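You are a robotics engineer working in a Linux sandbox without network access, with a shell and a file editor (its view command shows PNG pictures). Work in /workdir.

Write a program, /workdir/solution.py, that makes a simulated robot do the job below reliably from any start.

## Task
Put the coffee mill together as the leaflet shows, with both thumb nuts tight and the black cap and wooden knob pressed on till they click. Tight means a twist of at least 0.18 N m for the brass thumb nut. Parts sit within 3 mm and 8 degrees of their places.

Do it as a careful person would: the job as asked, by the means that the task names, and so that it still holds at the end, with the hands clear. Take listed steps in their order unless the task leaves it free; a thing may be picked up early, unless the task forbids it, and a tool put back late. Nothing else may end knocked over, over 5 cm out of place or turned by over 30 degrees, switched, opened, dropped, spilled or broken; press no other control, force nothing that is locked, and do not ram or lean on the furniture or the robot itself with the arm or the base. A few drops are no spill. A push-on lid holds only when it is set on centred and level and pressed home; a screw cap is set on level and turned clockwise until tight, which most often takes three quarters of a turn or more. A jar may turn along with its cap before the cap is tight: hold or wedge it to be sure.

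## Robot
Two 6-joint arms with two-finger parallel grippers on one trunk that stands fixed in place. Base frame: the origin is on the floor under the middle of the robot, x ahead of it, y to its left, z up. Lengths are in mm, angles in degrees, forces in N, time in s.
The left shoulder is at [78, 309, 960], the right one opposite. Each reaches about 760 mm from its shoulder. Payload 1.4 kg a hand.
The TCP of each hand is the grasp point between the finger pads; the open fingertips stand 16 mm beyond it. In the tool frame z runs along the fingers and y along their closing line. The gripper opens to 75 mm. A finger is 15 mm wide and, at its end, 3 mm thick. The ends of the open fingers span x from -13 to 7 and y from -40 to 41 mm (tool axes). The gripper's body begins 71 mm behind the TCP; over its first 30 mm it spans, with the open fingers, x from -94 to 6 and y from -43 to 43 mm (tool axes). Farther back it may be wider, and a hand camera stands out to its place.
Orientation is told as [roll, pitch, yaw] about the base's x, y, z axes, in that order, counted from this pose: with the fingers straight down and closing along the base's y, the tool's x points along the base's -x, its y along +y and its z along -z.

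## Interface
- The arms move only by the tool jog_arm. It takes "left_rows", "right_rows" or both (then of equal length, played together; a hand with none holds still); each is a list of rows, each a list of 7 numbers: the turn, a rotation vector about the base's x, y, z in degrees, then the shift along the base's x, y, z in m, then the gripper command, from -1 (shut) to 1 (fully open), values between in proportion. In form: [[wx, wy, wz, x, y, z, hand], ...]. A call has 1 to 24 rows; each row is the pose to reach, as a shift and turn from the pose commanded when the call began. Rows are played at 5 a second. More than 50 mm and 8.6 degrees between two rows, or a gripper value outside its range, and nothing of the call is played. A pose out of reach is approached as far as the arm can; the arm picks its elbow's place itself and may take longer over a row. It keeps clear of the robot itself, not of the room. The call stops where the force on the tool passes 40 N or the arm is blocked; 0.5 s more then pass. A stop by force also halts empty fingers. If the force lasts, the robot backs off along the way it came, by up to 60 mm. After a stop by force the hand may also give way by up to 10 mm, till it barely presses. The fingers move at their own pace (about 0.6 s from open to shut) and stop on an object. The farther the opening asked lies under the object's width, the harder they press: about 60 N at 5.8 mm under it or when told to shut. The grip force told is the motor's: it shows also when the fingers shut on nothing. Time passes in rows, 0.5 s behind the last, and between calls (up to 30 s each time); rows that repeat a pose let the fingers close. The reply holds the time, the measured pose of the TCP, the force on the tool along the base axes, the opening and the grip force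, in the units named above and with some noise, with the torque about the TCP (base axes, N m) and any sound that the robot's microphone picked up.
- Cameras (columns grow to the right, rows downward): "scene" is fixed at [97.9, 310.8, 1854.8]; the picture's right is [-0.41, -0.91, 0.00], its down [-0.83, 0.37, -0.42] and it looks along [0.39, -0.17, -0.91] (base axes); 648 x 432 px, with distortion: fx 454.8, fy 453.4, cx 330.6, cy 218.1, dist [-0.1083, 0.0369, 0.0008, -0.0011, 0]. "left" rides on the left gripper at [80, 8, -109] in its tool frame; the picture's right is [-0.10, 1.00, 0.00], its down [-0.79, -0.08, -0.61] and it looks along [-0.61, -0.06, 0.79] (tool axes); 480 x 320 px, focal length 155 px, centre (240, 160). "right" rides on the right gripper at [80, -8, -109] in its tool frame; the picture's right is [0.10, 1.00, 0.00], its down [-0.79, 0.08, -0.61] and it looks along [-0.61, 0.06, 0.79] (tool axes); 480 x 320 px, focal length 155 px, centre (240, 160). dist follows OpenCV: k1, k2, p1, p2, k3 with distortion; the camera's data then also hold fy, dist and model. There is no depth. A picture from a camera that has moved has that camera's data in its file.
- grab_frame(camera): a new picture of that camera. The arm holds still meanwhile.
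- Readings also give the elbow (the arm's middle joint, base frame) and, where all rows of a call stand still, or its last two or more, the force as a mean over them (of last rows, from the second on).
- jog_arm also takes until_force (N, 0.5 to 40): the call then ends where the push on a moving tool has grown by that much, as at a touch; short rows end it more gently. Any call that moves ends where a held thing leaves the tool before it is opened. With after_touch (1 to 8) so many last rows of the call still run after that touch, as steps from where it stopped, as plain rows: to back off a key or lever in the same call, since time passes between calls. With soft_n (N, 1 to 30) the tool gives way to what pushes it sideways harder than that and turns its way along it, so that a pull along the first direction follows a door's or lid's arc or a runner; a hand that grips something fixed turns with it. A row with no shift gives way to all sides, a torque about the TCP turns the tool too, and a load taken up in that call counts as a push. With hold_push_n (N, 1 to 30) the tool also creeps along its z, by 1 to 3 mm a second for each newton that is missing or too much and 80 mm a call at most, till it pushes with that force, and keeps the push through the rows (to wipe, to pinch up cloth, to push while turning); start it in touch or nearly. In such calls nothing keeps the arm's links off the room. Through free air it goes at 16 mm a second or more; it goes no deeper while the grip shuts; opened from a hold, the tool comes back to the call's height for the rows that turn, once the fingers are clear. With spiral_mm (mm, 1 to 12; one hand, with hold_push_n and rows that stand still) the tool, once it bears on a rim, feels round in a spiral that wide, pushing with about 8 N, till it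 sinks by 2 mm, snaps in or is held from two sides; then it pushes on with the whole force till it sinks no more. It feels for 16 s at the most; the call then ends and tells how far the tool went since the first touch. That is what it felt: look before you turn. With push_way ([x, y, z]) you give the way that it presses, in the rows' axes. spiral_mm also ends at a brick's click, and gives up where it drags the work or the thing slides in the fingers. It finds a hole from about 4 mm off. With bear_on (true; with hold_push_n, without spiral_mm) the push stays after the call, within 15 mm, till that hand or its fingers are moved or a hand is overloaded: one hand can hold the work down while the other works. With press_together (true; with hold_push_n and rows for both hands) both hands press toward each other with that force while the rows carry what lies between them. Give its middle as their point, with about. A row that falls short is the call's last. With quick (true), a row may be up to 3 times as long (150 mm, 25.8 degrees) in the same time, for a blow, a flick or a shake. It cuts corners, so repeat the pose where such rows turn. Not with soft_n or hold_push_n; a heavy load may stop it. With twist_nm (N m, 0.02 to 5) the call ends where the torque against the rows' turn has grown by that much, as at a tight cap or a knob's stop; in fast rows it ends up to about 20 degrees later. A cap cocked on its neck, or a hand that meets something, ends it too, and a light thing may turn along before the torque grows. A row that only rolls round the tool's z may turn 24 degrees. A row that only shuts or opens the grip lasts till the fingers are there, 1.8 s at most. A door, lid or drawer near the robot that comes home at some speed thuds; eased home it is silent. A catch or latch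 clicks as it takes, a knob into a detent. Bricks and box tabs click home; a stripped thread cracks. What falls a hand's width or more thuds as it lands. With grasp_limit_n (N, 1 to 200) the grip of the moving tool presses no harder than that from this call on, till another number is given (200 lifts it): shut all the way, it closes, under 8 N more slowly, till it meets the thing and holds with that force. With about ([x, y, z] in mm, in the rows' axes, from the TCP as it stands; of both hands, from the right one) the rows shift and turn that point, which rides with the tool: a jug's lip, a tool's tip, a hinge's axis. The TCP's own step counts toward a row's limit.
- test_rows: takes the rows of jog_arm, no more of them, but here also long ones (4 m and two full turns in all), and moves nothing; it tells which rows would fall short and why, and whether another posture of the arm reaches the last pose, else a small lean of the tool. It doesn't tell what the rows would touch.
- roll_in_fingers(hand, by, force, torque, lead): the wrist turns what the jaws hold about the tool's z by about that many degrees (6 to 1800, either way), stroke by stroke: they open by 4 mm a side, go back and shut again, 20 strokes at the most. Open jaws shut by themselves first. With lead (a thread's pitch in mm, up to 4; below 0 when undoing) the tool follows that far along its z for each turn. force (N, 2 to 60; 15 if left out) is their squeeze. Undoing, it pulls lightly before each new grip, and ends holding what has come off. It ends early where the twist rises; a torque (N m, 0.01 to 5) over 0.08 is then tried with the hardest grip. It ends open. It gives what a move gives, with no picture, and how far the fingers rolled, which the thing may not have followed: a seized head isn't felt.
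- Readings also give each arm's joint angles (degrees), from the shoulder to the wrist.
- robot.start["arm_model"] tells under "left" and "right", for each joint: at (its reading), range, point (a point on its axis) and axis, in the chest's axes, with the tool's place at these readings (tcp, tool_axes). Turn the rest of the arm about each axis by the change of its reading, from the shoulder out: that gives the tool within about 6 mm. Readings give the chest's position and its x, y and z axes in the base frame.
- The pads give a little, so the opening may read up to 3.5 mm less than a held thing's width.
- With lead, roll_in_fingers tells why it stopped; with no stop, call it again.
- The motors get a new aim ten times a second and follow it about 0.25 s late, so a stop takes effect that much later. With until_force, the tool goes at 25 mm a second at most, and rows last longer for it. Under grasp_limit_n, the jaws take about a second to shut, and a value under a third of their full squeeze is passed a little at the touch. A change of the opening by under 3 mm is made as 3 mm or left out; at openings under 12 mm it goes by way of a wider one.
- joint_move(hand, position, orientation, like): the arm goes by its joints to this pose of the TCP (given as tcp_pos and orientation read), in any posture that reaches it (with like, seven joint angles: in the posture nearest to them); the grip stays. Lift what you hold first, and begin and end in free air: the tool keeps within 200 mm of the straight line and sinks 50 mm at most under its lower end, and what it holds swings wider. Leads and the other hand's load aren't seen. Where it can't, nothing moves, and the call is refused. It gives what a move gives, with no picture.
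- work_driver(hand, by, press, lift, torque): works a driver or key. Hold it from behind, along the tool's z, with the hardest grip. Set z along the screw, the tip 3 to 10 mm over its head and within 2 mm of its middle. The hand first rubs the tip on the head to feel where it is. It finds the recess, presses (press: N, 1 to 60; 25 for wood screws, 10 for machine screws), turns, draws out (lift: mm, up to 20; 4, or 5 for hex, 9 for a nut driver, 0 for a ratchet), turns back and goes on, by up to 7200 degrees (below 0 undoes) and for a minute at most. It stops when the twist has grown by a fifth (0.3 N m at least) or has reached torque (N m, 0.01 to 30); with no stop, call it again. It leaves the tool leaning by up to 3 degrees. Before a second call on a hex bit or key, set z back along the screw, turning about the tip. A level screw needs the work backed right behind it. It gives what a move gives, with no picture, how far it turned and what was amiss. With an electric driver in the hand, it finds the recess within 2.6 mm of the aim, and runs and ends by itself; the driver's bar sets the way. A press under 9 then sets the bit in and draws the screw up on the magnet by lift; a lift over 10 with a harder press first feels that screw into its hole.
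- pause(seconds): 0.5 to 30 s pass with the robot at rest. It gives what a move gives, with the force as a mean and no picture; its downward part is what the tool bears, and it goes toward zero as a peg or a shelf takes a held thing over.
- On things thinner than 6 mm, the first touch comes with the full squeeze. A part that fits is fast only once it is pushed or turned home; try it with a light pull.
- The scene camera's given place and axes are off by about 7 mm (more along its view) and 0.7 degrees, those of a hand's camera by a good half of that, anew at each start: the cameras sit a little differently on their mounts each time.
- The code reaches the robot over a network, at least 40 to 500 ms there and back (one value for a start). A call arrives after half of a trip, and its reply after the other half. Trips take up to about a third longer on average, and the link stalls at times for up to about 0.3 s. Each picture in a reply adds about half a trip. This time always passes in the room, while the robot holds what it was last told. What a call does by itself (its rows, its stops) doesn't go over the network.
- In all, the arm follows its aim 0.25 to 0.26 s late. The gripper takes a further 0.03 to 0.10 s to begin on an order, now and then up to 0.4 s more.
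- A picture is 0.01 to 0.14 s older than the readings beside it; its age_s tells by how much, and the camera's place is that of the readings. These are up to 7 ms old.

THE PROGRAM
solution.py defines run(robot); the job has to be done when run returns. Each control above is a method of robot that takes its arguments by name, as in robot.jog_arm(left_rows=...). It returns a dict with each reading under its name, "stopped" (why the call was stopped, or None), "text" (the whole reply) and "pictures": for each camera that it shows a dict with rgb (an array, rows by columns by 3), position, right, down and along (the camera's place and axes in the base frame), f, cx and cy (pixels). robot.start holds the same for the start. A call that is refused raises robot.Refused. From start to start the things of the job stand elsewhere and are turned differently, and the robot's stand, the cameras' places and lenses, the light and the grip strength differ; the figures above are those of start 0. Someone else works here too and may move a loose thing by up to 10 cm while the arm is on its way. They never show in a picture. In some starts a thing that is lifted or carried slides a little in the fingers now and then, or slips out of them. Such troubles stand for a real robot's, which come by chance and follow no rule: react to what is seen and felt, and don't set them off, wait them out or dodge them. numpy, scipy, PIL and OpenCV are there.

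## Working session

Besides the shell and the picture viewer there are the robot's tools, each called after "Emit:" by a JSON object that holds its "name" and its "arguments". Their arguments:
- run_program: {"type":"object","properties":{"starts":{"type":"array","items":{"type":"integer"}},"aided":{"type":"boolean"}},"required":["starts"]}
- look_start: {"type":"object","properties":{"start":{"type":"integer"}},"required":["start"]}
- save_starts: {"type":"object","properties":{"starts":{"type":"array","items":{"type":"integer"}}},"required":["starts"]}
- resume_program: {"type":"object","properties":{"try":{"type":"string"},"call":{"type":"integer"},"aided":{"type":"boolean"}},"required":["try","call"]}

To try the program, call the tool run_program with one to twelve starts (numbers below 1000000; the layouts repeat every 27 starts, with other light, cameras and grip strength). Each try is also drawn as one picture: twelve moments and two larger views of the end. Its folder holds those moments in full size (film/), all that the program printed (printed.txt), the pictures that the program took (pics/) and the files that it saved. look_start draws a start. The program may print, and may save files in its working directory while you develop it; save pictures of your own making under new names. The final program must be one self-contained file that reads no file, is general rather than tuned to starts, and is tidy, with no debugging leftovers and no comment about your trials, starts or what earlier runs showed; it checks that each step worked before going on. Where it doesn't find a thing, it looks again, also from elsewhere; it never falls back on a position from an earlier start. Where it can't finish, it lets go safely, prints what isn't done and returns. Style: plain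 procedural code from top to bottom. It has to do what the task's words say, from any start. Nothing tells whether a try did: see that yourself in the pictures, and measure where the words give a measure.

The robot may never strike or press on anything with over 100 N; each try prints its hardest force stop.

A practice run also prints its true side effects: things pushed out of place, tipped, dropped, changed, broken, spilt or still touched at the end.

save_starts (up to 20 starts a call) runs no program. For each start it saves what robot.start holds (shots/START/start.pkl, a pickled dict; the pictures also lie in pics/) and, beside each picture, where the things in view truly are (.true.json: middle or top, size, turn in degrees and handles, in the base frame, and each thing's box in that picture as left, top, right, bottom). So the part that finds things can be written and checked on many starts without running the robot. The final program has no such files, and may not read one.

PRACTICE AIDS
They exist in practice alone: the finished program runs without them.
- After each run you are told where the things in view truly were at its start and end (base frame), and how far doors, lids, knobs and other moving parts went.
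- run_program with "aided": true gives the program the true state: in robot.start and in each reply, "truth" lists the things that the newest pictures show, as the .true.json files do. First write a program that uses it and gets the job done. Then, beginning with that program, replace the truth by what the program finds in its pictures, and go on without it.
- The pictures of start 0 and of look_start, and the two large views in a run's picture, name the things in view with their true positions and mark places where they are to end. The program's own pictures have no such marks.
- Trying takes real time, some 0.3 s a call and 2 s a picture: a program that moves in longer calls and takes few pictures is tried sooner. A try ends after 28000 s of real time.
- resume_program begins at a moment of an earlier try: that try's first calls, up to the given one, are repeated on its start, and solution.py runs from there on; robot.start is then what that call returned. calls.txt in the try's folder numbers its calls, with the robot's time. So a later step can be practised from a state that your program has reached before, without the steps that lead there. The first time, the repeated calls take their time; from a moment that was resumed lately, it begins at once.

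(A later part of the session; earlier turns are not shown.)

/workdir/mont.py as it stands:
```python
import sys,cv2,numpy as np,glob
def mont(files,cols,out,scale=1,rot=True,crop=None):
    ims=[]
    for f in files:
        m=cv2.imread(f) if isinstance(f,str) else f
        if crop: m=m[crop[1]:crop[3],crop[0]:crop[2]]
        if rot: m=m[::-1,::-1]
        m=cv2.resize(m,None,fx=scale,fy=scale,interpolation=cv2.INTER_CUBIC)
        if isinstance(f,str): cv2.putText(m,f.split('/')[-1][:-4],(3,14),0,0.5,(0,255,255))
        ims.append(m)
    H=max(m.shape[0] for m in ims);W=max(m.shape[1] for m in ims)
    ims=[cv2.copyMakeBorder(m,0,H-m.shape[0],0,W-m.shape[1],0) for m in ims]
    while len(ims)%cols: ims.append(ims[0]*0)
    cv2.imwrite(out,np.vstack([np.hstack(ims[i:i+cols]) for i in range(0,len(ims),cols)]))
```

```bash
cd /workdir && cat runs/005_start0/printed.txt | sed 's/ None//; s/, /,/g; s/  */ /g' | head -100
```

```text
 pause 1.2 err [ 0. 0.1 -0.1] [0. 0. 0.] [-27.3,6.0,0.0,94.7,79.6,90.4,-26.6] [-1.1,0.0,-0.1] [0.0,-0.01,-0.02]
 pause 2.5 err [ 0. 0.1 -0.1] [0. 0. 0.] [-27.3,6.0,0.0,94.7,79.6,90.4,-26.6] [0.2,0.5,-0.1] [-0.02,-0.01,-0.01]
go [540 120 900] 5.9 err [-7.7 1.5 -0.3] [-0.01 0.96 -0.8 ] [20.5,36.7,0.0,76.4,37.9,89.5,-0.1] [-5.1,1.4,-1.0] [0.03,0.09,-0.05]
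 pause 7.2 err [-6.1 1.7 0.3] [ 0.04 0.62 -0.6 ] [20.5,36.7,0.0,76.3,37.7,89.8,0.0] [-5.4,1.7,-0.6] [0.0,0.04,-0.04]
 pause 8.5 err [-6.1 1.7 0.3] [ 0.04 0.62 -0.6 ] [20.5,36.7,0.0,76.3,37.7,89.8,0.0] [-5.6,0.9,-1.3] [0.01,0.05,-0.07]
 pause 9.8 err [-6.1 1.7 0.3] [ 0.04 0.62 -0.6 ] [20.5,36.7,0.0,76.3,37.7,89.8,0.0] [-5.2,1.9,-0.5] [0.03,0.04,-0.07]
 pause 11.2 err [-6.1 1.7 0.3] [ 0.04 0.62 -0.6 ] [20.5,36.7,0.0,76.3,37.7,89.8,0.0] [-5.3,2.8,-0.6] [0.02,0.07,-0.06]
 pause 12.5 err [-6.1 1.7 0.3] [ 0.04 0.62 -0.6 ] [20.5,36.7,0.0,76.3,37.7,89.8,0.0] [-5.2,2.9,-0.5] [0.03,0.1,-0.08]
 pause 16.3 err [-6.1 1.7 0.3] [ 0.04 0.62 -0.6 ] [20.5,36.7,0.0,76.3,37.7,89.8,0.0] [-5.7,1.9,-0.8] [0.03,0.09,-0.06]
 pause 20.2 err [-6.1 1.7 0.3] [ 0.04 0.62 -0.6 ] [20.5,36.7,0.0,76.3,37.7,89.8,0.0] [-4.1,1.7,-0.3] [0.0,0.08,-0.03]
go [540 121 900] 21.2 err [-5.9 0.7 1.4] [ 0.01 0.53 -0.6 ] [20.5,36.7,0.0,76.1,37.7,89.8,0.0] [-6.1,1.6,-0.8] [0.02,0.08,-0.06]
 pause 23.0 err [-5.9 0.7 1.4] [ 0.01 0.53 -0.6 ] [20.5,36.7,0.0,76.1,37.7,89.8,0.0] [-5.4,1.4,-0.1] [0.04,0.07,-0.08]
go [540 122 900] 24.0 err [-5.4 0.4 1.5] [ 0.01 0.53 -0.6 ] [20.5,36.7,0.0,76.1,37.7,89.8,0.0] [-3.5,1.5,-0.4] [0.0,0.04,-0.01]
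 pause 25.9 err [-5.4 0.4 1.5] [ 0.01 0.53 -0.6 ] [20.5,36.7,0.0,76.1,37.7,89.8,0.0] [-3.8,1.5,-0.3] [0.01,0.03,-0.05]
go [540 123 900] 26.9 err [-5.2 -0.1 1.5] [ 0.01 0.53 -0.5 ] [20.4,36.7,0.0,76.1,37.7,89.7,0.0] [-3.6,1.5,-1.1] [0.03,0.09,-0.05]
 pause 28.7 err [-5.2 -0.1 1.5] [ 0.01 0.53 -0.5 ] [20.4,36.7,0.0,76.1,37.7,89.7,0.0] [-2.7,1.4,-0.2] [0.01,0.06,-0.07]
go [540 124 900] 29.7 err [-4.7 -0.5 1.6] [-0.02 0.44 -0.5 ] [20.3,36.7,0.0,76.1,37.7,89.7,0.0] [-2.5,0.4,0.5] [-0.02,0.05,-0.02]
 pause 31.5 err [-4.6 -0.5 1.7] [-0.02 0.44 -0.5 ] [20.3,36.7,0.0,76.1,37.7,89.7,0.0] [-2.6,0.9,-0.1] [-0.03,0.07,-0.04]
go [540 125 900] 32.5 err [-4.6 -1.2 1.6] [-0.03 0.44 -0.4 ] [20.3,36.6,0.0,76.1,37.7,89.7,-0.1] [-1.7,-0.2,-0.2] [0.05,0.03,-0.03]
 pause 34.3 err [-4.6 -1.2 1.6] [-0.03 0.44 -0.4 ] [20.3,36.6,0.0,76.1,37.7,89.7,-0.1] [-1.3,0.6,0.2] [0.07,0.06,-0.05]
go [540 126 900] 35.4 err [-4.5 -2. 1.6] [-0.03 0.44 -0.4 ] [20.2,36.6,0.0,76.1,37.7,89.7,-0.1] [-2.1,0.7,0.3] [-0.01,0.05,-0.03]
 pause 37.2 err [-4.5 -2. 1.6] [-0.03 0.44 -0.4 ] [20.2,36.6,0.0,76.1,37.7,89.7,-0.1] [-2.3,0.2,0.3] [0.01,0.06,0.01]
go [540 125 900] 38.2 err [-4.5 -1. 1.6] [-0.03 0.44 -0.4 ] [20.2,36.6,0.0,76.1,37.7,89.7,-0.1] [-3.3,0.9,0.2] [0.02,0.05,-0.01]
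 pause 40.0 err [-4.5 -1. 1.6] [-0.03 0.44 -0.4 ] [20.2,36.6,0.0,76.1,37.7,89.7,-0.1] [-2.9,0.6,-0.5] [0.01,0.03,-0.01]
go [540 124 900] 41.1 err [-4.6 -0.1 1.5] [-0.03 0.44 -0.4 ] [20.3,36.6,0.0,76.2,37.6,89.7,-0.1] [-3.1,1.0,-1.0] [0.0,0.05,0.0]
 pause 42.9 err [-4.6 -0.2 1.5] [-0.03 0.44 -0.4 ] [20.3,36.6,0.0,76.2,37.6,89.7,-0.1] [-3.8,1.1,-0.4] [0.02,0.02,-0.06]
go [540 123 900] 43.9 err [-4.7 0.5 1.6] [-0.02 0.44 -0.5 ] [20.3,36.7,0.0,76.1,37.6,89.7,0.0] [-3.5,1.5,0.8] [0.0,0.09,-0.03]
 pause 45.7 err [-4.7 0.5 1.6] [-0.02 0.44 -0.5 ] [20.3,36.7,0.0,76.1,37.6,89.7,0.0] [-3.5,2.0,-1.1] [-0.01,0.06,-0.03]
go [540 122 900] 46.7 err [-5.1 0.9 1.4] [-0.02 0.44 -0.5 ] [20.4,36.7,0.0,76.1,37.7,89.7,0.0] [-4.1,1.8,-0.3] [0.02,0.03,-0.08]
 pause 48.5 err [-5.1 0.8 1.4] [-0.02 0.44 -0.5 ] [20.4,36.7,0.0,76.1,37.7,89.7,0.0] [-3.7,1.6,-0.8] [-0.02,0.07,-0.04]
go [540 121 900] 49.6 err [-5.2 1.4 1.4] [-0.02 0.44 -0.6 ] [20.4,36.7,0.0,76.1,37.7,89.8,0.0] [-4.1,1.8,0.2] [0.0,0.05,-0.02]
 pause 51.4 err [-5.2 1.4 1.4] [-0.02 0.44 -0.6 ] [20.4,36.7,0.0,76.1,37.7,89.8,0.0] [-3.5,1.7,-0.6] [0.01,0.05,-0.03]
go [540 120 900] 52.4 err [-5.1 2. 1.8] [-0.02 0.44 -0.6 ] [20.5,36.7,0.0,76.1,37.6,89.8,0.0] [-5.8,2.7,-0.7] [0.01,0.03,-0.03]
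 pause 54.4 err [-4.9 1.7 2. ] [-0.02 0.44 -0.6 ] [20.5,36.7,0.0,76.0,37.6,89.8,0.0] [-4.6,2.5,-2.0] [-0.04,0.04,-0.04]
go [540 119 900] 55.4 err [-4.6 2.3 2.2] [-0.06 0.34 -0.6 ] [20.5,36.7,0.0,76.0,37.6,89.8,0.0] [-4.7,1.6,-1.1] [0.02,0.01,-0.06]
 pause 57.2 err [-3.8 1.6 3.1] [-0.13 0.15 -0.6 ] [20.6,36.7,0.0,75.8,37.6,89.8,0.1] [-5.1,2.3,-0.5] [0.01,0.04,-0.03]
go [540 118 900] 58.2 err [-3.9 2.5 3.1] [-0.13 0.15 -0.6 ] [20.6,36.7,0.0,75.8,37.6,89.8,0.1] [-4.7,2.9,-0.7] [0.0,0.01,-0.07]
 pause 60.0 err [-3.8 2.5 3.1] [-0.13 0.15 -0.5 ] [20.6,36.7,0.0,75.8,37.6,89.8,0.1] [-5.0,2.5,-0.5] [0.0,0.02,-0.09]
go [541 118 900] 61.0 err [-2.7 1.9 5.9] [-0.3 -0.32 -0.5 ] [20.6,36.7,0.0,75.3,37.6,89.8,0.1] [-4.9,2.1,-2.1] [-0.03,0.01,-0.07]
 pause 62.8 err [-2.7 1.9 5.9] [-0.3 -0.32 -0.5 ] [20.6,36.7,0.0,75.3,37.6,89.8,0.1] [-5.2,2.6,-1.1] [-0.01,-0.01,-0.05]
go [542 118 900] 63.8 err [-3.2 1.7 5.6] [-0.3 -0.32 -0.5 ] [20.6,36.9,0.0,75.1,37.6,89.8,0.1] [-6.1,3.1,-1.5] [0.0,0.0,-0.05]
 pause 65.6 err [-2.7 1.5 5.7] [-0.3 -0.32 -0.5 ] [20.6,37.0,0.0,75.0,37.6,89.8,0.1] [-4.8,3.3,-1.3] [0.0,0.03,-0.09]
go [543 118 900] 66.6 err [-2.4 1.1 5.6] [-0.37 -0.5 -0.5 ] [20.6,37.2,0.0,74.6,37.6,89.8,0.1] [-6.2,3.1,-0.3] [0.03,0.0,-0.04]
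 pause 68.4 err [-2.4 1.1 5.6] [-0.37 -0.5 -0.5 ] [20.6,37.2,0.0,74.6,37.6,89.8,0.1] [-5.7,2.3,-1.8] [0.02,0.01,-0.02]
go [544 118 900] 69.5 err [-1.8 0.7 5.9] [-0.44 -0.69 -0.5 ] [20.5,37.4,0.0,74.3,37.6,89.8,0.1] [-5.9,1.7,-1.6] [-0.02,0.0,-0.06]
 pause 71.2 err [-1.7 0.7 6. ] [-0.44 -0.69 -0.5 ] [20.5,37.4,0.0,74.3,37.6,89.8,0.1] [-6.0,1.7,-1.3] [-0.02,-0.01,-0.04]
go [545 118 900] 72.3 err [-2.7 0.7 6. ] [-0.44 -0.69 -0.5 ] [20.5,37.4,0.0,74.3,37.6,89.8,0.1] [-5.4,2.5,-0.1] [0.0,0.01,-0.05]
 pause 74.1 err [-2.7 0.7 6. ] [-0.44 -0.69 -0.5 ] [20.5,37.4,0.0,74.3,37.6,89.8,0.1] [-6.5,2.5,-0.2] [-0.03,-0.02,-0.06]
go [546 118 900] 75.1 err [ 0. -0.1 7. ] [-0.58 -1.07 -0.5 ] [20.5,37.9,0.0,73.4,37.6,89.8,0.1] [-6.5,2.5,-0.5] [-0.02,-0.08,-0.05]
 pause 76.9 err [ 0. -0.1 6.6] [-0.54 -0.97 -0.5 ] [20.5,37.9,0.0,73.4,37.6,89.8,0.1] [-6.0,2.8,-1.4] [-0.02,-0.03,-0.03]
go [544 118 900] 77.9 err [ 1.7 -0.9 7. ] [-0.54 -0.97 -0.5 ] [20.6,37.9,0.0,73.3,37.6,89.8,0.1] [-1.9,1.1,-0.6] [0.0,0.0,-0.06]
 pause 79.7 err [ 1.7 -0.8 7. ] [-0.54 -0.97 -0.5 ] [20.5,37.9,0.0,73.3,37.6,89.8,0.1] [-2.3,0.7,0.0] [-0.07,0.01,-0.07]
go [542 118 900] 80.7 err [ 3.7 -1.1 7.2] [-0.54 -0.97 -0.5 ] [20.6,37.9,0.0,73.3,37.6,89.8,0.1] [1.6,-0.7,1.6] [0.01,0.04,-0.08]
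 pause 82.5 err [ 3.7 -1.1 7.2] [-0.58 -1.07 -0.5 ] [20.6,37.9,0.0,73.3,37.6,89.8,0.1] [2.1,-0.6,0.7] [0.0,0.03,-0.04]
go [540 118 900] 83.5 err [2.5 0.2 2.6] [-0.3 -0.32 -0.5 ] [20.6,37.9,0.0,74.0,37.7,89.9,0.2] [2.1,-0.3,0.8] [0.03,0.03,-0.05]
 pause 85.3 err [2.5 0.2 2.6] [-0.3 -0.32 -0.5 ] [20.6,37.9,0.0,74.0,37.7,89.9,0.2] [3.8,-0.7,1.1] [-0.03,0.03,-0.04]
go [538 118 900] 86.3 err [ 0.8 1.6 -2.2] [ 0.01 0.53 -0.5 ] [20.6,37.9,0.0,74.9,37.7,89.9,0.2] [4.2,-0.1,0.6] [0.0,0.03,-0.08]
 pause 88.1 err [ 0.6 1.7 -2.6] [ 0.04 0.62 -0.5 ] [20.6,37.9,0.0,74.9,37.7,89.9,0.2] [4.4,-1.2,0.8] [-0.03,0.04,-0.07]
go [536 118 900] 89.2 err [ 0. 2.3 -5.8] [ 0.18 1. -0.4 ] [20.6,37.9,0.0,75.5,37.5,89.9,0.3] [4.4,-1.3,1.0] [0.01,0.05,-0.07]
 pause 91.0 err [ 0. 2.1 -5.8] [ 0.18 1. -0.3 ] [20.6,37.9,0.0,75.5,37.5,90.0,0.4] [4.5,-1.2,0.3] [0.02,0.01,-0.07]
go [536 118 902] 92.1 err [-0.1 2. -7.7] [ 0.18 1. -0.3 ] [20.7,37.9,0.0,75.5,37.5,90.0,0.4] [3.3,-0.8,-1.2] [0.01,0.04,-0.08]
 pause 93.9 err [-0.1 2. -7.7] [ 0.18 1. -0.3 ] [20.7,37.9,0.0,75.5,37.5,90.0,0.4] [3.7,-1.1,-0.8] [-0.01,0.03,-0.06]
go [536 118 904] 95.0 err [-0.2 1.9 -9.6] [ 0.18 1. -0.3 ] [20.7,37.9,0.0,75.5,37.6,90.0,0.4] [2.3,-0.4,0.1] [0.0,-0.01,-0.09]
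 pause 96.8 err [-0.2 1.9 -9.6] [ 0.18 1. -0.3 ] [20.7,37.9,0.0,75.5,37.6,90.0,0.4] [2.9,-0.8,0.0] [0.01,0.05,-0.06]
go [536 118 906] 97.8 err [ -0.2 1.9 -11.5] [ 0.18 1. -0.3 ] [20.7,37.9,0.0,75.5,37.6,90.0,0.4] [3.0,-0.1,0.2] [0.0,-0.03,-0.07]
 pause 99.7 err [ -0.2 1.9 -11.5] [ 0.18 1. -0.3 ] [20.7,37.9,0.0,75.5,37.6,90.0,0.4] [1.9,0.1,-1.3] [-0.02,-0.02,-0.07]
go [536 118 908] 100.7 err [ -0.3 1.8 -13.4] [ 0.18 1. -0.3 ] [20.7,37.9,0.0,75.5,37.6,90.0,0.4] [1.1,0.7,-1.4] [-0.08,-0.06,-0.05]
 pause 102.5 err [ -0.3 1.8 -13.4] [ 0.18 1. -0.3 ] [20.7,37.9,0.0,75.5,37.6,90.0,0.4] [1.8,1.3,-1.6] [-0.04,-0.06,-0.04]
go [536 118 910] 103.5 err [ -1.3 2.2 -15.9] [ 0.28 1.28 -0.3 ] [20.7,37.9,0.0,75.6,37.9,90.0,0.4] [0.5,0.5,-2.1] [-0.04,-0.08,-0.04]
 pause 105.3 err [ -1.4 2.3 -15.9] [ 0.32 1.37 -0.3 ] [20.7,37.9,0.0,75.6,37.9,90.0,0.4] [0.5,0.1,-1.7] [-0.04,-0.07,-0.08]
go [536 118 912] 106.3 err [ -1.7 2.2 -16.3] [ 0.32 1.37 -0.3 ] [20.7,37.9,0.0,75.2,38.4,90.0,0.4] [0.7,1.3,-1.8] [-0.03,-0.04,-0.05]
 pause 108.2 err [ -2.2 2.4 -16.5] [ 0.39 1.56 -0.3 ] [20.7,37.9,0.0,75.2,38.5,90.0,0.4] [-0.4,0.7,-1.4] [-0.06,-0.04,-0.02]
go [536 118 910] 109.2 err [ -2.2 2.1 -14.5] [ 0.39 1.56 -0.3 ] [20.7,37.9,0.0,75.2,38.5,90.0,0.4] [2.9,0.8,-1.5] [-0.05,-0.03,-0.07]
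 pause 111.0 err [ -2.2 2.1 -14.5] [ 0.39 1.56 -0.3 ] [20.7,37.9,0.0,75.2,38.5,90.0,0.4] [3.0,-0.6,-0.9] [-0.02,0.04,-0.08]
go [536 118 908] 112.0 err [ -2.2 2.1 -12.6] [ 0.39 1.56 -0.3 ] [20.7,37.9,0.0,75.2,38.5,90.0,0.4] [3.6,0.1,0.3] [0.01,0.03,-0.04]
 pause 113.9 err [ -2.2 2.1 -12.6] [ 0.39 1.56 -0.3 ] [20.7,37.9,0.0,75.2,38.5,90.0,0.4] [2.8,-0.4,-0.8] [-0.01,0.01,-0.04]
go [536 118 906] 115.0 err [ -2.1 2.1 -10.7] [ 0.39 1.56 -0.3 ] [20.7,37.9,0.0,75.2,38.5,90.0,0.4] [2.4,-1.4,0.4] [-0.03,0.07,-0.05]
 pause 116.8 err [ -2.1 2.1 -10.7] [ 0.39 1.56 -0.3 ] [20.7,37.9,0.0,75.2,38.5,90.0,0.4] [3.7,-1.0,0.3] [0.01,0.02,-0.03]
go [536 118 904] 117.8 err [-1.2 1.7 -8.5] [ 0.28 1.28 -0.3 ] [20.7,37.9,0.0,75.2,38.2,90.0,0.4] [5.2,-1.4,-0.3] [-0.02,0.07,-0.06]
 pause 119.6 err [-0.9 1.7 -8.4] [ 0.25 1.19 -0.3 ] [20.7,37.9,0.0,75.2,38.2,90.0,0.4] [4.9,-1.9,-0.2] [0.01,0.04,-0.06]
go [536 118 902] 120.7 err [-0.1 1.5 -6.2] [ 0.18 1. -0.3 ] [20.7,37.9,0.0,75.2,37.9,90.0,0.4] [3.9,-1.2,0.1] [-0.03,0.08,-0.03]
 pause 122.5 err [ 0. 1.5 -6.1] [ 0.18 1. -0.3 ] [20.7,37.9,0.0,75.2,37.9,90.0,0.4] [4.2,-0.8,0.3] [0.01,0.05,-0.09]
go [536 118 900] 123.5 err [-1.7 2.1 -7.6] [ 0.28 1.28 -0.3 ] [20.7,37.9,0.0,75.9,37.5,90.0,0.4] [5.1,-0.8,0.7] [-0.02,0.07,-0.05]
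 pause 125.3 err [-1. 1.8 -7.7] [ 0.25 1.19 -0.3 ] [20.7,37.9,0.0,75.9,37.4,90.0,0.4] [5.2,-1.2,1.0] [0.0,0.02,-0.01]
go [420 270 790] 127.5 err [-0.4 -1.7 -0.8] [-0.29 1.1 -0.75] [4.7,32.8,0.0,107.0,31.3,90.4,3.9] [3.4,-0.9,-0.6] [-0.04,0.03,-0.02]
 pause 129.3 err [ 1.3 -1.8 -1.1] [-0.29 0.7 -0.75] [4.7,32.8,0.0,107.0,30.8,90.4,3.9] [2.4,0.6,-0.1] [-0.03,0.07,-0.04]
 pause 131.1 err [ 1.3 -1.8 -1.1] [-0.29 0.7 -0.75] [4.7,32.8,0.0,107.0,30.8,90.4,3.9] [2.6,-0.5,0.5] [-0.01,0.06,-0.06]
go [420 270 735] 134.2 err [ 5.9 -2.4 23.2] [-0.4 -0.9 -0.77] [4.7,36.7,0.0,109.1,23.3,90.3,3.9] [-0.5,-0.2,3.1] [0.0,0.01,-0.01] stopped in row 2 (left hand): the force on the tool changed by as much as was asked; the commanded pose now lies on the row's line,as far along as the tool got
t: 134.2
left_tcp_pos: [425.9,267.6,758.2]
left_orientation: [-0.4,-10.9,-0.7]
left_wrist_force: [-0.5,-0.2,3.1]
left_wrist_torque: [0.0,0.01,-0.01]
left_gripper_width: 0.0
left_gripper_force: 42.4
left_joint angles: [4.7,36.7,0.0,109.1,23.3,90.3,3.9]
left_elbow: [237.0,285.1,1172.0]
right_tcp_pos: [296.1,-147.7,1026.1]
right_orientation: [0.5,0.5,0.7]
right_wrist_force: [-0.5,0.2,0.4]
```

```bash
cd /workdir && mkdir -p src && cat > src/kin0.py <<'E'
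import numpy as np, pickle, time
from scipy.spatial.transform import Rotation
np.set_printoptions(precision=2,suppress=True,linewidth=200)
DOWN=np.diag([-1.,1,-1]); UP=np.array([0,0,1.])
BASE={'left':np.array([60.,300,960]),'right':np.array([60.,-300,960])}
def rot(v): return Rotation.from_rotvec(v,degrees=True).as_matrix()
def rotvec(R): return Rotation.from_matrix(R).as_rotvec(degrees=True)
def rx(a): return rot([a,0,0])
def ry(a): return rot([0,a,0])
def rz(a): return rot([0,0,a])
def pose(R,p):
    T=np.eye(4);T[:3,:3]=R;T[:3,3]=p;return T
def aim(az,tilt): return rz(az)@ry(-tilt)@DOWN
WRIST=np.array([-44,0,-166.3]);L1,L2,L3,BEND=264.,252.24,74.,76.24
def fk(h,q):
    a=np.radians([q[1],q[1]+q[2]-90+BEND,q[1]+q[2]+q[3]]);L=np.array([L1,L2,L3])
    R=rz(q[0])@ry(q[1]+q[2]+q[3]-180)@rx(q[4])@rz(q[5])@DOWN
    return pose(R,BASE[h]+rz(q[0])@[20+L@np.sin(a),0,L@np.cos(a)]-R@WRIST)
def ik(h,T):
    w=T[:3,3]+T[:3,:3]@WRIST-BASE[h]
    psi=np.degrees(np.arctan2(w[1],w[0]))
    pitch,side,roll=Rotation.from_matrix(rz(-psi)@T[:3,:3]@DOWN).as_euler('YXZ',degrees=True)
    r=np.hypot(w[0],w[1])-20+L3*np.sin(np.radians(pitch));z=w[2]+L3*np.cos(np.radians(pitch))
    c=(r*r+z*z-L1*L1-L2*L2)/(2*L1*L2)
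    if abs(c)>1: return None
    b=np.arccos(c)
    q1=np.degrees(np.arctan2(r,z)-np.arctan2(L2*np.sin(b),L1+L2*c));q2=np.degrees(b)+90-BEND
    return np.array([psi,q1,q2,pitch+180-q1-q2,side,roll])
def ok(q): return q is not None and -80<q[1]<110 and 30<q[2]<170 and abs(q[3])<86 and abs(q[4])<80 and abs(q[5])<114
S={}
def measured(h):
    r=S['r'];return pose(Rotation.from_euler('xyz',r[h+'_orientation'],degrees=True).as_matrix()@DOWN,r[h+'_tcp_pos'])
def init(robot):
    S.update(robot=robot,r=robot.start,log=[],grip={'left':1,'right':1})
    S['cmd']={h:measured(h) for h in BASE}
def play(h,Ts,**kw):
    for i in range(0,len(Ts),24):
        T0=S['cmd'][h]
        rows=[[*rotvec(T[:3,:3]@T0[:3,:3].T),*((T[:3,3]-T0[:3,3])/1000),S['grip'][h]] for T in Ts[i:i+24]]
        S['r']=S['robot'].jog_arm(**{h+'_rows':[[float(v) for v in r] for r in rows]},**kw)
        S['cmd'][h]=Ts[i:i+24][-1]
        if S['r']['stopped']: print('STOP',S['r']['stopped']); return
def jgo(h,q,hold=2):
    q0=ik(h,S['cmd'][h])
    for n in range(1,200):
        Ts=[fk(h,q0+(q-q0)*k/n) for k in range(n+1)]
        if all(np.linalg.norm(A[:3,3]-B[:3,3])<40 and np.linalg.norm(rotvec(A[:3,:3]@B[:3,:3].T))<8 for A,B in zip(Ts,Ts[1:])): break
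    play(h,Ts[1:]+Ts[-1:]*hold)
def lgo(h,T,hold=2,step=35,**kw):
    A=S['cmd'][h];w=rotvec(T[:3,:3]@A[:3,:3].T);d=T[:3,3]-A[:3,3]
    n=int(max(np.linalg.norm(w)/8,np.linalg.norm(d)/step))+1
    play(h,[pose(rot(w*k/n)@A[:3,:3],A[:3,3]+d*k/n) for k in list(range(1,n+1))+[n]*hold],**kw)
def pic(c,tag=''):
    g=S['robot'].grab_frame(camera=c)
    S['log'].append(dict(tag=tag,cam=c,pic=g['pictures'][c],r={k:v for k,v in S['r'].items() if k not in('pictures','text','truth')},cmd=dict(S['cmd']),truth=g.get('truth')))
    return g['pictures'][c]
def sync(h,T):
    S['r']=S['robot'].joint_move(hand=h,position=T[:3,3].tolist(),orientation=Rotation.from_matrix(T[:3,:3]@DOWN).as_euler('xyz',degrees=True).tolist())
    S['cmd'][h]=T
E
cat > src/ex1.py <<'E'
def view(h,P,daz,ang,d):
    P=np.array(P,float);az=np.degrees(np.arctan2(*(P-BASE[h])[1::-1]))+daz
    R=aim(az,ang-16);v=aim(az,ang)[:,2]
    return pose(R,P-d*v-R@[80,8 if h=='left' else -8,-109])
def run(robot):
    init(robot)
    tr={}
    for t in robot.start['truth']: tr.setdefault(t['name'],[]).append(t['centre'])
    park={'left':np.array([60,0,90,60,0,0.]),'right':np.array([-60,0,90,60,0,0.])}
    for h in BASE:
        sync(h,fk(h,park[h])); print(S['r']['text'][-200:],ik(h,measured(h)))
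    print(robot.test_rows(left_rows=[[0,0,0,0.01,0,0,1],[0,0,0,0.9,0,0,1]])['text'])
    pic('scene')
    for h in BASE:
        for g in (1,0.5,0,-0.3,-0.6,-1,1):
            S['grip'][h]=g;play(h,[S['cmd'][h]]*3);pic(h,'fingers');print(g,S['r'][h+'_gripper_width'])
    for h,names in (('left',['hopper lid','ring burr','brass bush','black spindle cap','grind dial','body','burr spindle']),('right',['grounds drawer','mill crank','wooden crank knob','brass thumb nut','bean hopper','body'])):
        for n in names:
            P=[580,70,800] if n=='body' else tr[n][-1]
            V=[(0,10,175),(0,30,140),(-50,35,135),(50,35,135),(0,55,100),(0,66,110)]
            if n=='body': V=[(0,35,260),(0,30,180),(-25,45,200),(25,45,200),(0,55,200),(30 if h=='left' else -30,70,200),(-30 if h=='left' else 30,70,220),(0,50,140)]
            if n=='burr spindle': V=[(0,60,200),(0,72,150),(0,55,140)];P=np.array(P)+[0,0,20]
            for v in V:
                T=view(h,P,*v);q=ik(h,T)
                if not ok(q): print('skip',n,v);continue
                jgo(h,q,3);pic(h,n)
            lgo(h,pose(np.eye(3),[0,0,60])@S['cmd'][h],0)
        jgo(h,park[h])
    pickle.dump(S['log'],open('log.pkl','wb'))
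E
cat src/kin0.py src/ex1.py > solution.py
python3 - <<'E'
exec(open('/workdir/src/kin0.py').read())
d=pickle.load(open('/workdir/shots/3/start.pkl','rb'));S['r']=d
for h in BASE: q=ik(h,measured(h));print(q,d[h+'_joint angles'],abs(fk(h,q)-measured(h)).max())
r=pickle.load(open('/workdir/runs/004_start0/log.pkl','rb'))[1][0];S['r']=r;print(ik('left',measured('left')),r['left_joint angles'])
E
```

```text
[-26.95   8.5   90.89  80.61   0.    26.35] [27.0, 8.5, 0.0, 90.9, 80.6, 90.0, 26.4] 2.7755575615628914e-17
[ 42.99  14.59  83.5   82.01   0.63 -42.09] [43.0, 14.6, 0.0, 83.5, 82.0, 89.4, 42.2] 1.1368683772161603e-13
[ 31.93  59.63  21.05  43.46 -26.71 -17.82] [-31.9, 60.1, 0.0, 20.1, 44.0, 63.2, -17.9]
```

Emit:
{"name": "run_program", "arguments": {"starts": [0], "aided": true}}

```text
start 0: the program ran to its end; ended at 260 s after 169 calls; force stops 0; side effects: none; picture: runs/006_start0/film.png
truly, at the start (base frame, mm): grounds drawer middle [523.0, -332.0, 761.0], turned -16.0 degrees; ring burr middle [524.0, 345.0, 749.0], turned 86.0 degrees; burr spindle middle [683.0, 69.0, 806.0], turned -53.0 degrees; bean hopper middle [420.0, -49.0, 763.0], turned -48.0 degrees; brass bush middle [432.0, 346.0, 749.0], turned 161.0 degrees; hopper lid middle [545.0, 497.0, 752.0], turned 77.0 degrees; grind dial middle [452.0, 112.0, 749.0], turned 45.0 degrees; mill crank middle [567.0, -209.0, 755.0], turned -157.0 degrees; brass thumb nut middle [659.0, -200.0, 749.0], turned 104.0 degrees; brass thumb nut middle [539.0, -133.0, 749.0], turned 80.0 degrees; black spindle cap middle [477.0, 217.0, 750.0], turned -174.0 degrees; wooden crank knob middle [426.0, -208.0, 754.0], turned 67.0 degrees; leaflet middle [679.0, 456.0, 888.0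], turned -93.0 degrees
truly, at the end (base frame, mm): grounds drawer middle [498.0, -335.0, 761.0], turned -1.0 degrees; ring burr middle [483.0, 317.0, 749.0], turned 90.0 degrees; burr spindle middle [683.0, 69.0, 806.0], turned -53.0 degrees; bean hopper middle [406.0, -55.0, 763.0], turned -45.0 degrees; brass bush middle [432.0, 346.0, 749.0], turned 161.0 degrees; hopper lid middle [552.0, 506.0, 752.0], turned 94.0 degrees; grind dial middle [452.0, 112.0, 749.0], turned 45.0 degrees; mill crank middle [567.0, -206.0, 755.0], turned -155.0 degrees; brass thumb nut middle [659.0, -200.0, 749.0], turned 104.0 degrees; brass thumb nut middle [539.0, -133.0, 749.0], turned 80.0 degrees; black spindle cap middle [477.0, 217.0, 750.0], turned -174.0 degrees; wooden crank knob middle [426.0, -208.0, 754.0], turned 67.0 degrees; red tape gun middle [350.0, 879.0, 769.0], turned 8.0 degrees
t_joint angles: [28.2, 11.4, 0.0, 81.5, 87.3, 89.3, 27.5]
right_elbow: [123.9, -265.9, 1218.9]
chest position: [-0.1, 0.1, 960.0]
chest axes: [[1.0, 0.0001, 0.0], [-0.0001, 1.0, 0.0], [0.0, 0.0, 1.0]] [60.16  0.5  90.61 61.36 -0.03 -2.36]
ght_joint angles: [-60.0, 1.0, 0.0, 89.1, 61.2, 90.6, 0.8]
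right_elbow: [71.9, -320.9, 1224.0]
chest position: [-0.1, 0.1, 960.0]
chest axes: [[1.0, -0.0001, 0.0], [0.0001, 1.0, 0.0], [0.0, 0.0, 1.0]] [-60.04   1.05  89.07  61.29  -0.51  -0.76]
left hand would fall short: row 2 (row 2: joint 4 at its end (1 is at the shoulder); short by 675.0 mm and 0.0 degrees; no clear posture reaches the last pose from here)
1 75.1
0.5 56.0
0 38.0
-0.3 25.9
-0.6 14.9
-1 0.0
1 75.1
1 75.1
0.5 56.0
0 38.0
-0.3 25.9
-0.6 14.9
-1 0.0
1 74.9
skip hopper lid (0, 10, 175)
skip hopper lid (0, 30, 140)
skip hopper lid (50, 35, 135)
skip ring burr (0, 10, 175)
skip black spindle cap (0, 10, 175)
skip grind dial (0, 10, 175)
skip body (0, 35, 260)
skip body (0, 30, 180)
skip burr spindle (0, 55, 140)
skip grounds drawer (0, 10, 175)
skip mill crank (0, 10, 175)
skip mill crank (0, 30, 140)
skip brass thumb nut (0, 10, 175)
skip bean hopper (0, 10, 175)
skip body (0, 35, 260)
skip body (0, 30, 180)
skip body (-25, 45, 200)
skip body (25, 45, 200)
skip body (0, 50, 140)
```

```bash
cd /workdir && python3 -c "
from mont import *
import pickle
L=pickle.load(open('runs/006_start0/log.pkl','rb'))
print([(i,l['tag'][-5:]) for i,l in enumerate(L)])
def im(i):
    m=np.ascontiguousarray(L[i]['pic']['rgb'][:220,80:400][::-1,::-1,::-1]);cv2.putText(m,str(i),(3,214),0,0.5,(0,255,255));return m
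mont([im(i) for i in range(15,49)],6,'v/a.png',1,rot=False)
mont([im(i) for i in range(49,len(L))],6,'v/b.png',1,rot=False)
"
```

```text
[(0, ''), (1, 'ngers'), (2, 'ngers'), (3, 'ngers'), (4, 'ngers'), (5, 'ngers'), (6, 'ngers'), (7, 'ngers'), (8, 'ngers'), (9, 'ngers'), (10, 'ngers'), (11, 'ngers'), (12, 'ngers'), (13, 'ngers'), (14, 'ngers'), (15, 'r lid'), (16, 'r lid'), (17, 'r lid'), (18, ' burr'), (19, ' burr'), (20, ' burr'), (21, ' burr'), (22, ' burr'), (23, ' bush'), (24, ' bush'), (25, ' bush'), (26, ' bush'), (27, ' bush'), (28, ' bush'), (29, 'e cap'), (30, 'e cap'), (31, 'e cap'), (32, 'e cap'), (33, 'e cap'), (34, ' dial'), (35, ' dial'), (36, ' dial'), (37, ' dial'), (38, ' dial'), (39, 'body'), (40, 'body'), (41, 'body'), (42, 'body'), (43, 'body'), (44, 'body'), (45, 'indle'), (46, 'indle'), (47, 'rawer'), (48, 'rawer'), (49, 'rawer'), (50, 'rawer'), (51, 'rawer'), (52, 'crank'), (53, 'crank'), (54, 'crank'), (55, 'crank'), (56, ' knob'), (57, ' knob'), (58, ' knob'), (59, ' knob'), (60, ' knob'), (61, ' knob'), (62, 'b nut'), (63, 'b nut'), (64, 'b nut'), (65, 'b nut'), (66, 'b nut'), (67, 'opper'), (68, 'opper'), (69, 'opper'), (70, 'opper'), (71, 'opper'), (72, 'body'), (73, 'body'), (74, 'body')]
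```

View /workdir/v/a.png

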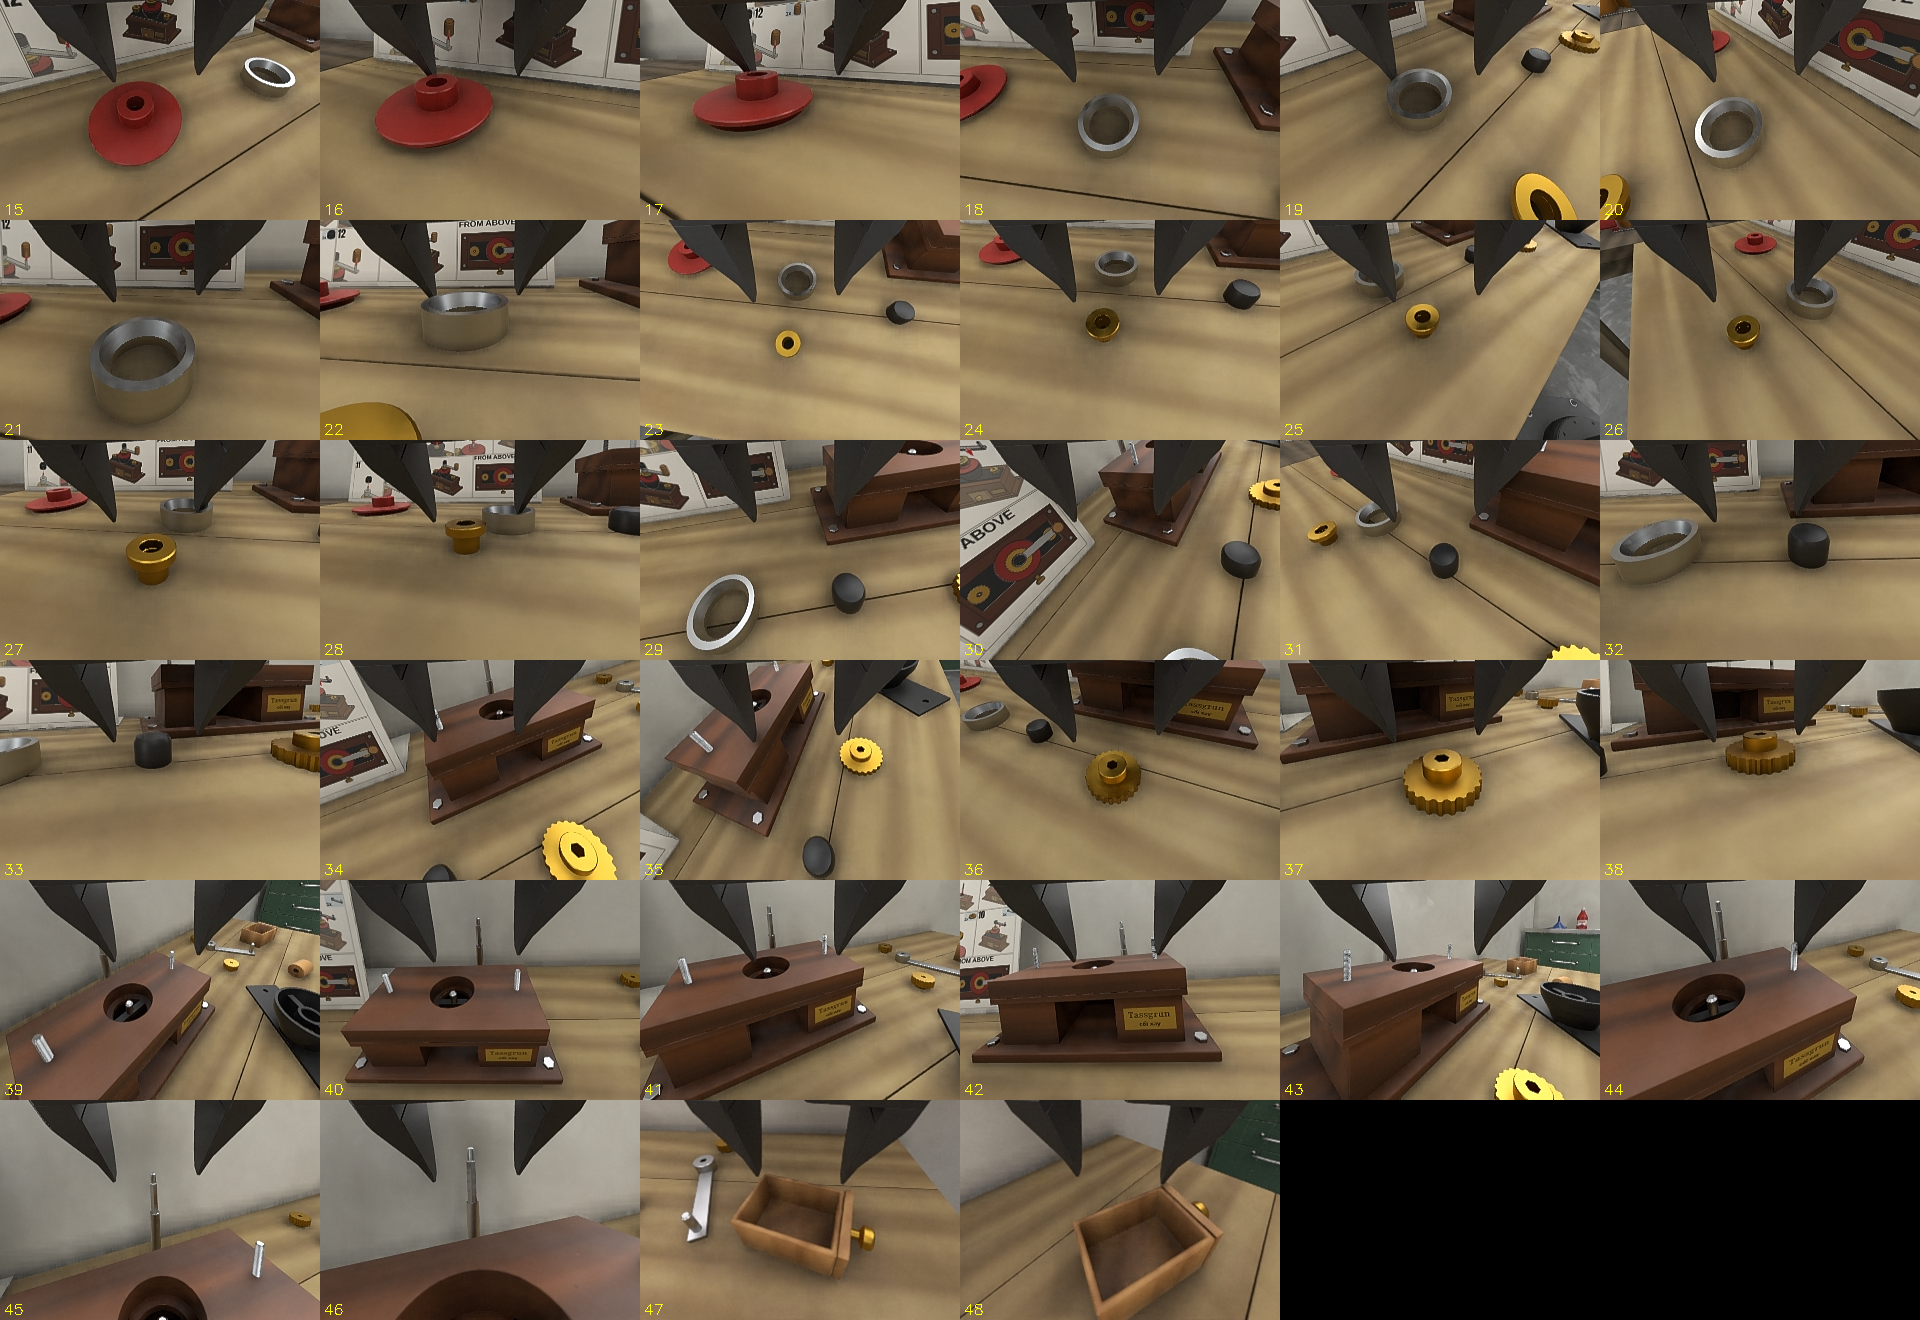

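View /workdir/v/b.png

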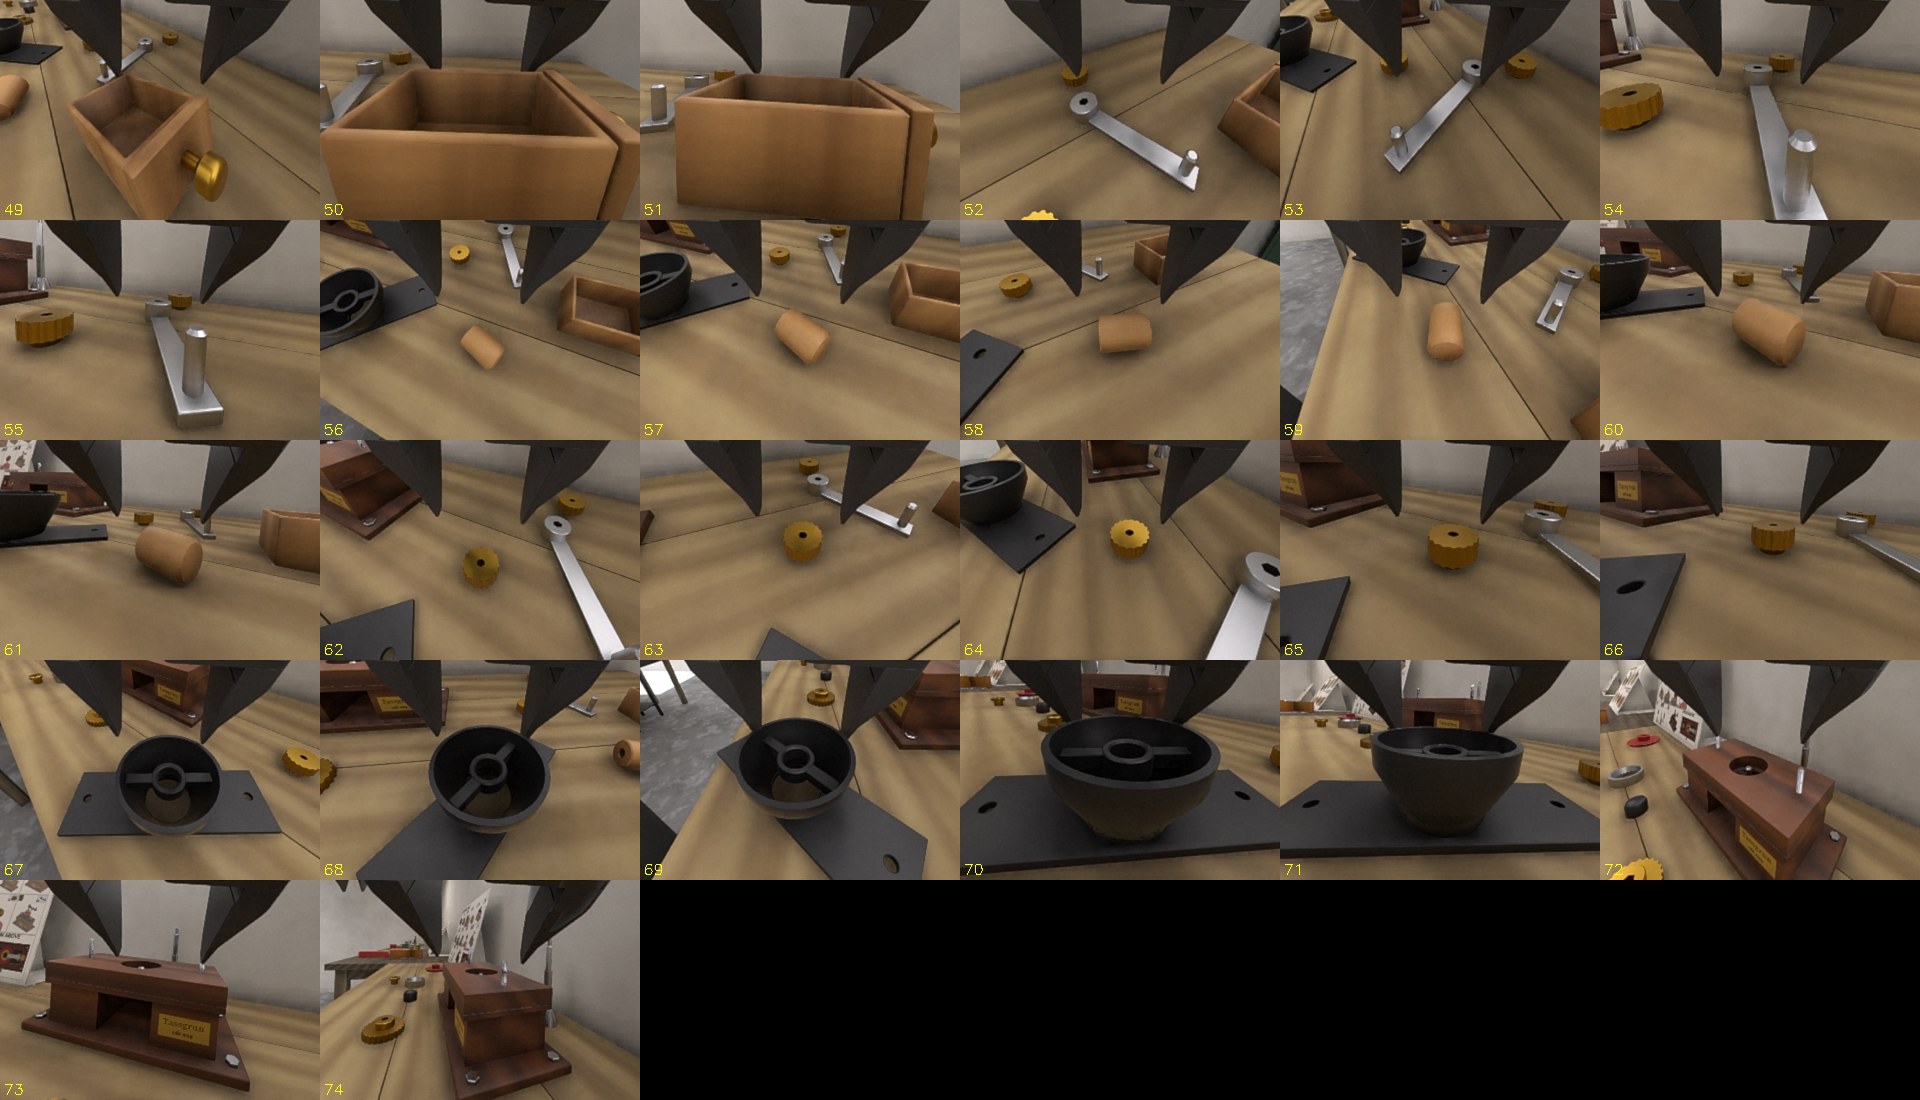

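```bash
cd /workdir && cat >> mont.py <<'E'
def zoom(rgb,box,s,grid=20,flip=True):
    x0,y0,x1,y1=box
    m=np.ascontiguousarray((rgb[::-1,::-1,::-1] if flip else rgb[:,:,::-1])[y0:y1,x0:x1])
    m=(255*(m/255.)**0.7).astype(np.uint8)
    m=cv2.resize(m,None,fx=s,fy=s,interpolation=cv2.INTER_CUBIC)
    if grid:
        for x in range(-(-x0//grid)*grid,x1,grid): cv2.line(m,(int((x-x0)*s),0),(int((x-x0)*s),8),(0,255,255));cv2.putText(m,str(x),(int((x-x0)*s)-10,20),0,0.4,(0,255,255))
        for y in range(-(-y0//grid)*grid,y1,grid): cv2.line(m,(0,int((y-y0)*s)),(8,int((y-y0)*s)),(0,255,255));cv2.putText(m,str(y),(10,int((y-y0)*s)+4),0,0.4,(0,255,255))
    return m
E
python3 -c "
from mont import *
import pickle
L=pickle.load(open('runs/006_start0/log.pkl','rb'))
mont([zoom(L[i]['pic']['rgb'],b,3) for i,b in [(42,(80,150,400,320)),(40,(80,150,400,320)),(1,(80,30,400,200)),(6,(80,30,400,200)),(44,(80,150,400,320)),(54,(60,90,380,260))]],2,'v/a.png',1,rot=False)
"
```

```text
(no output)
```

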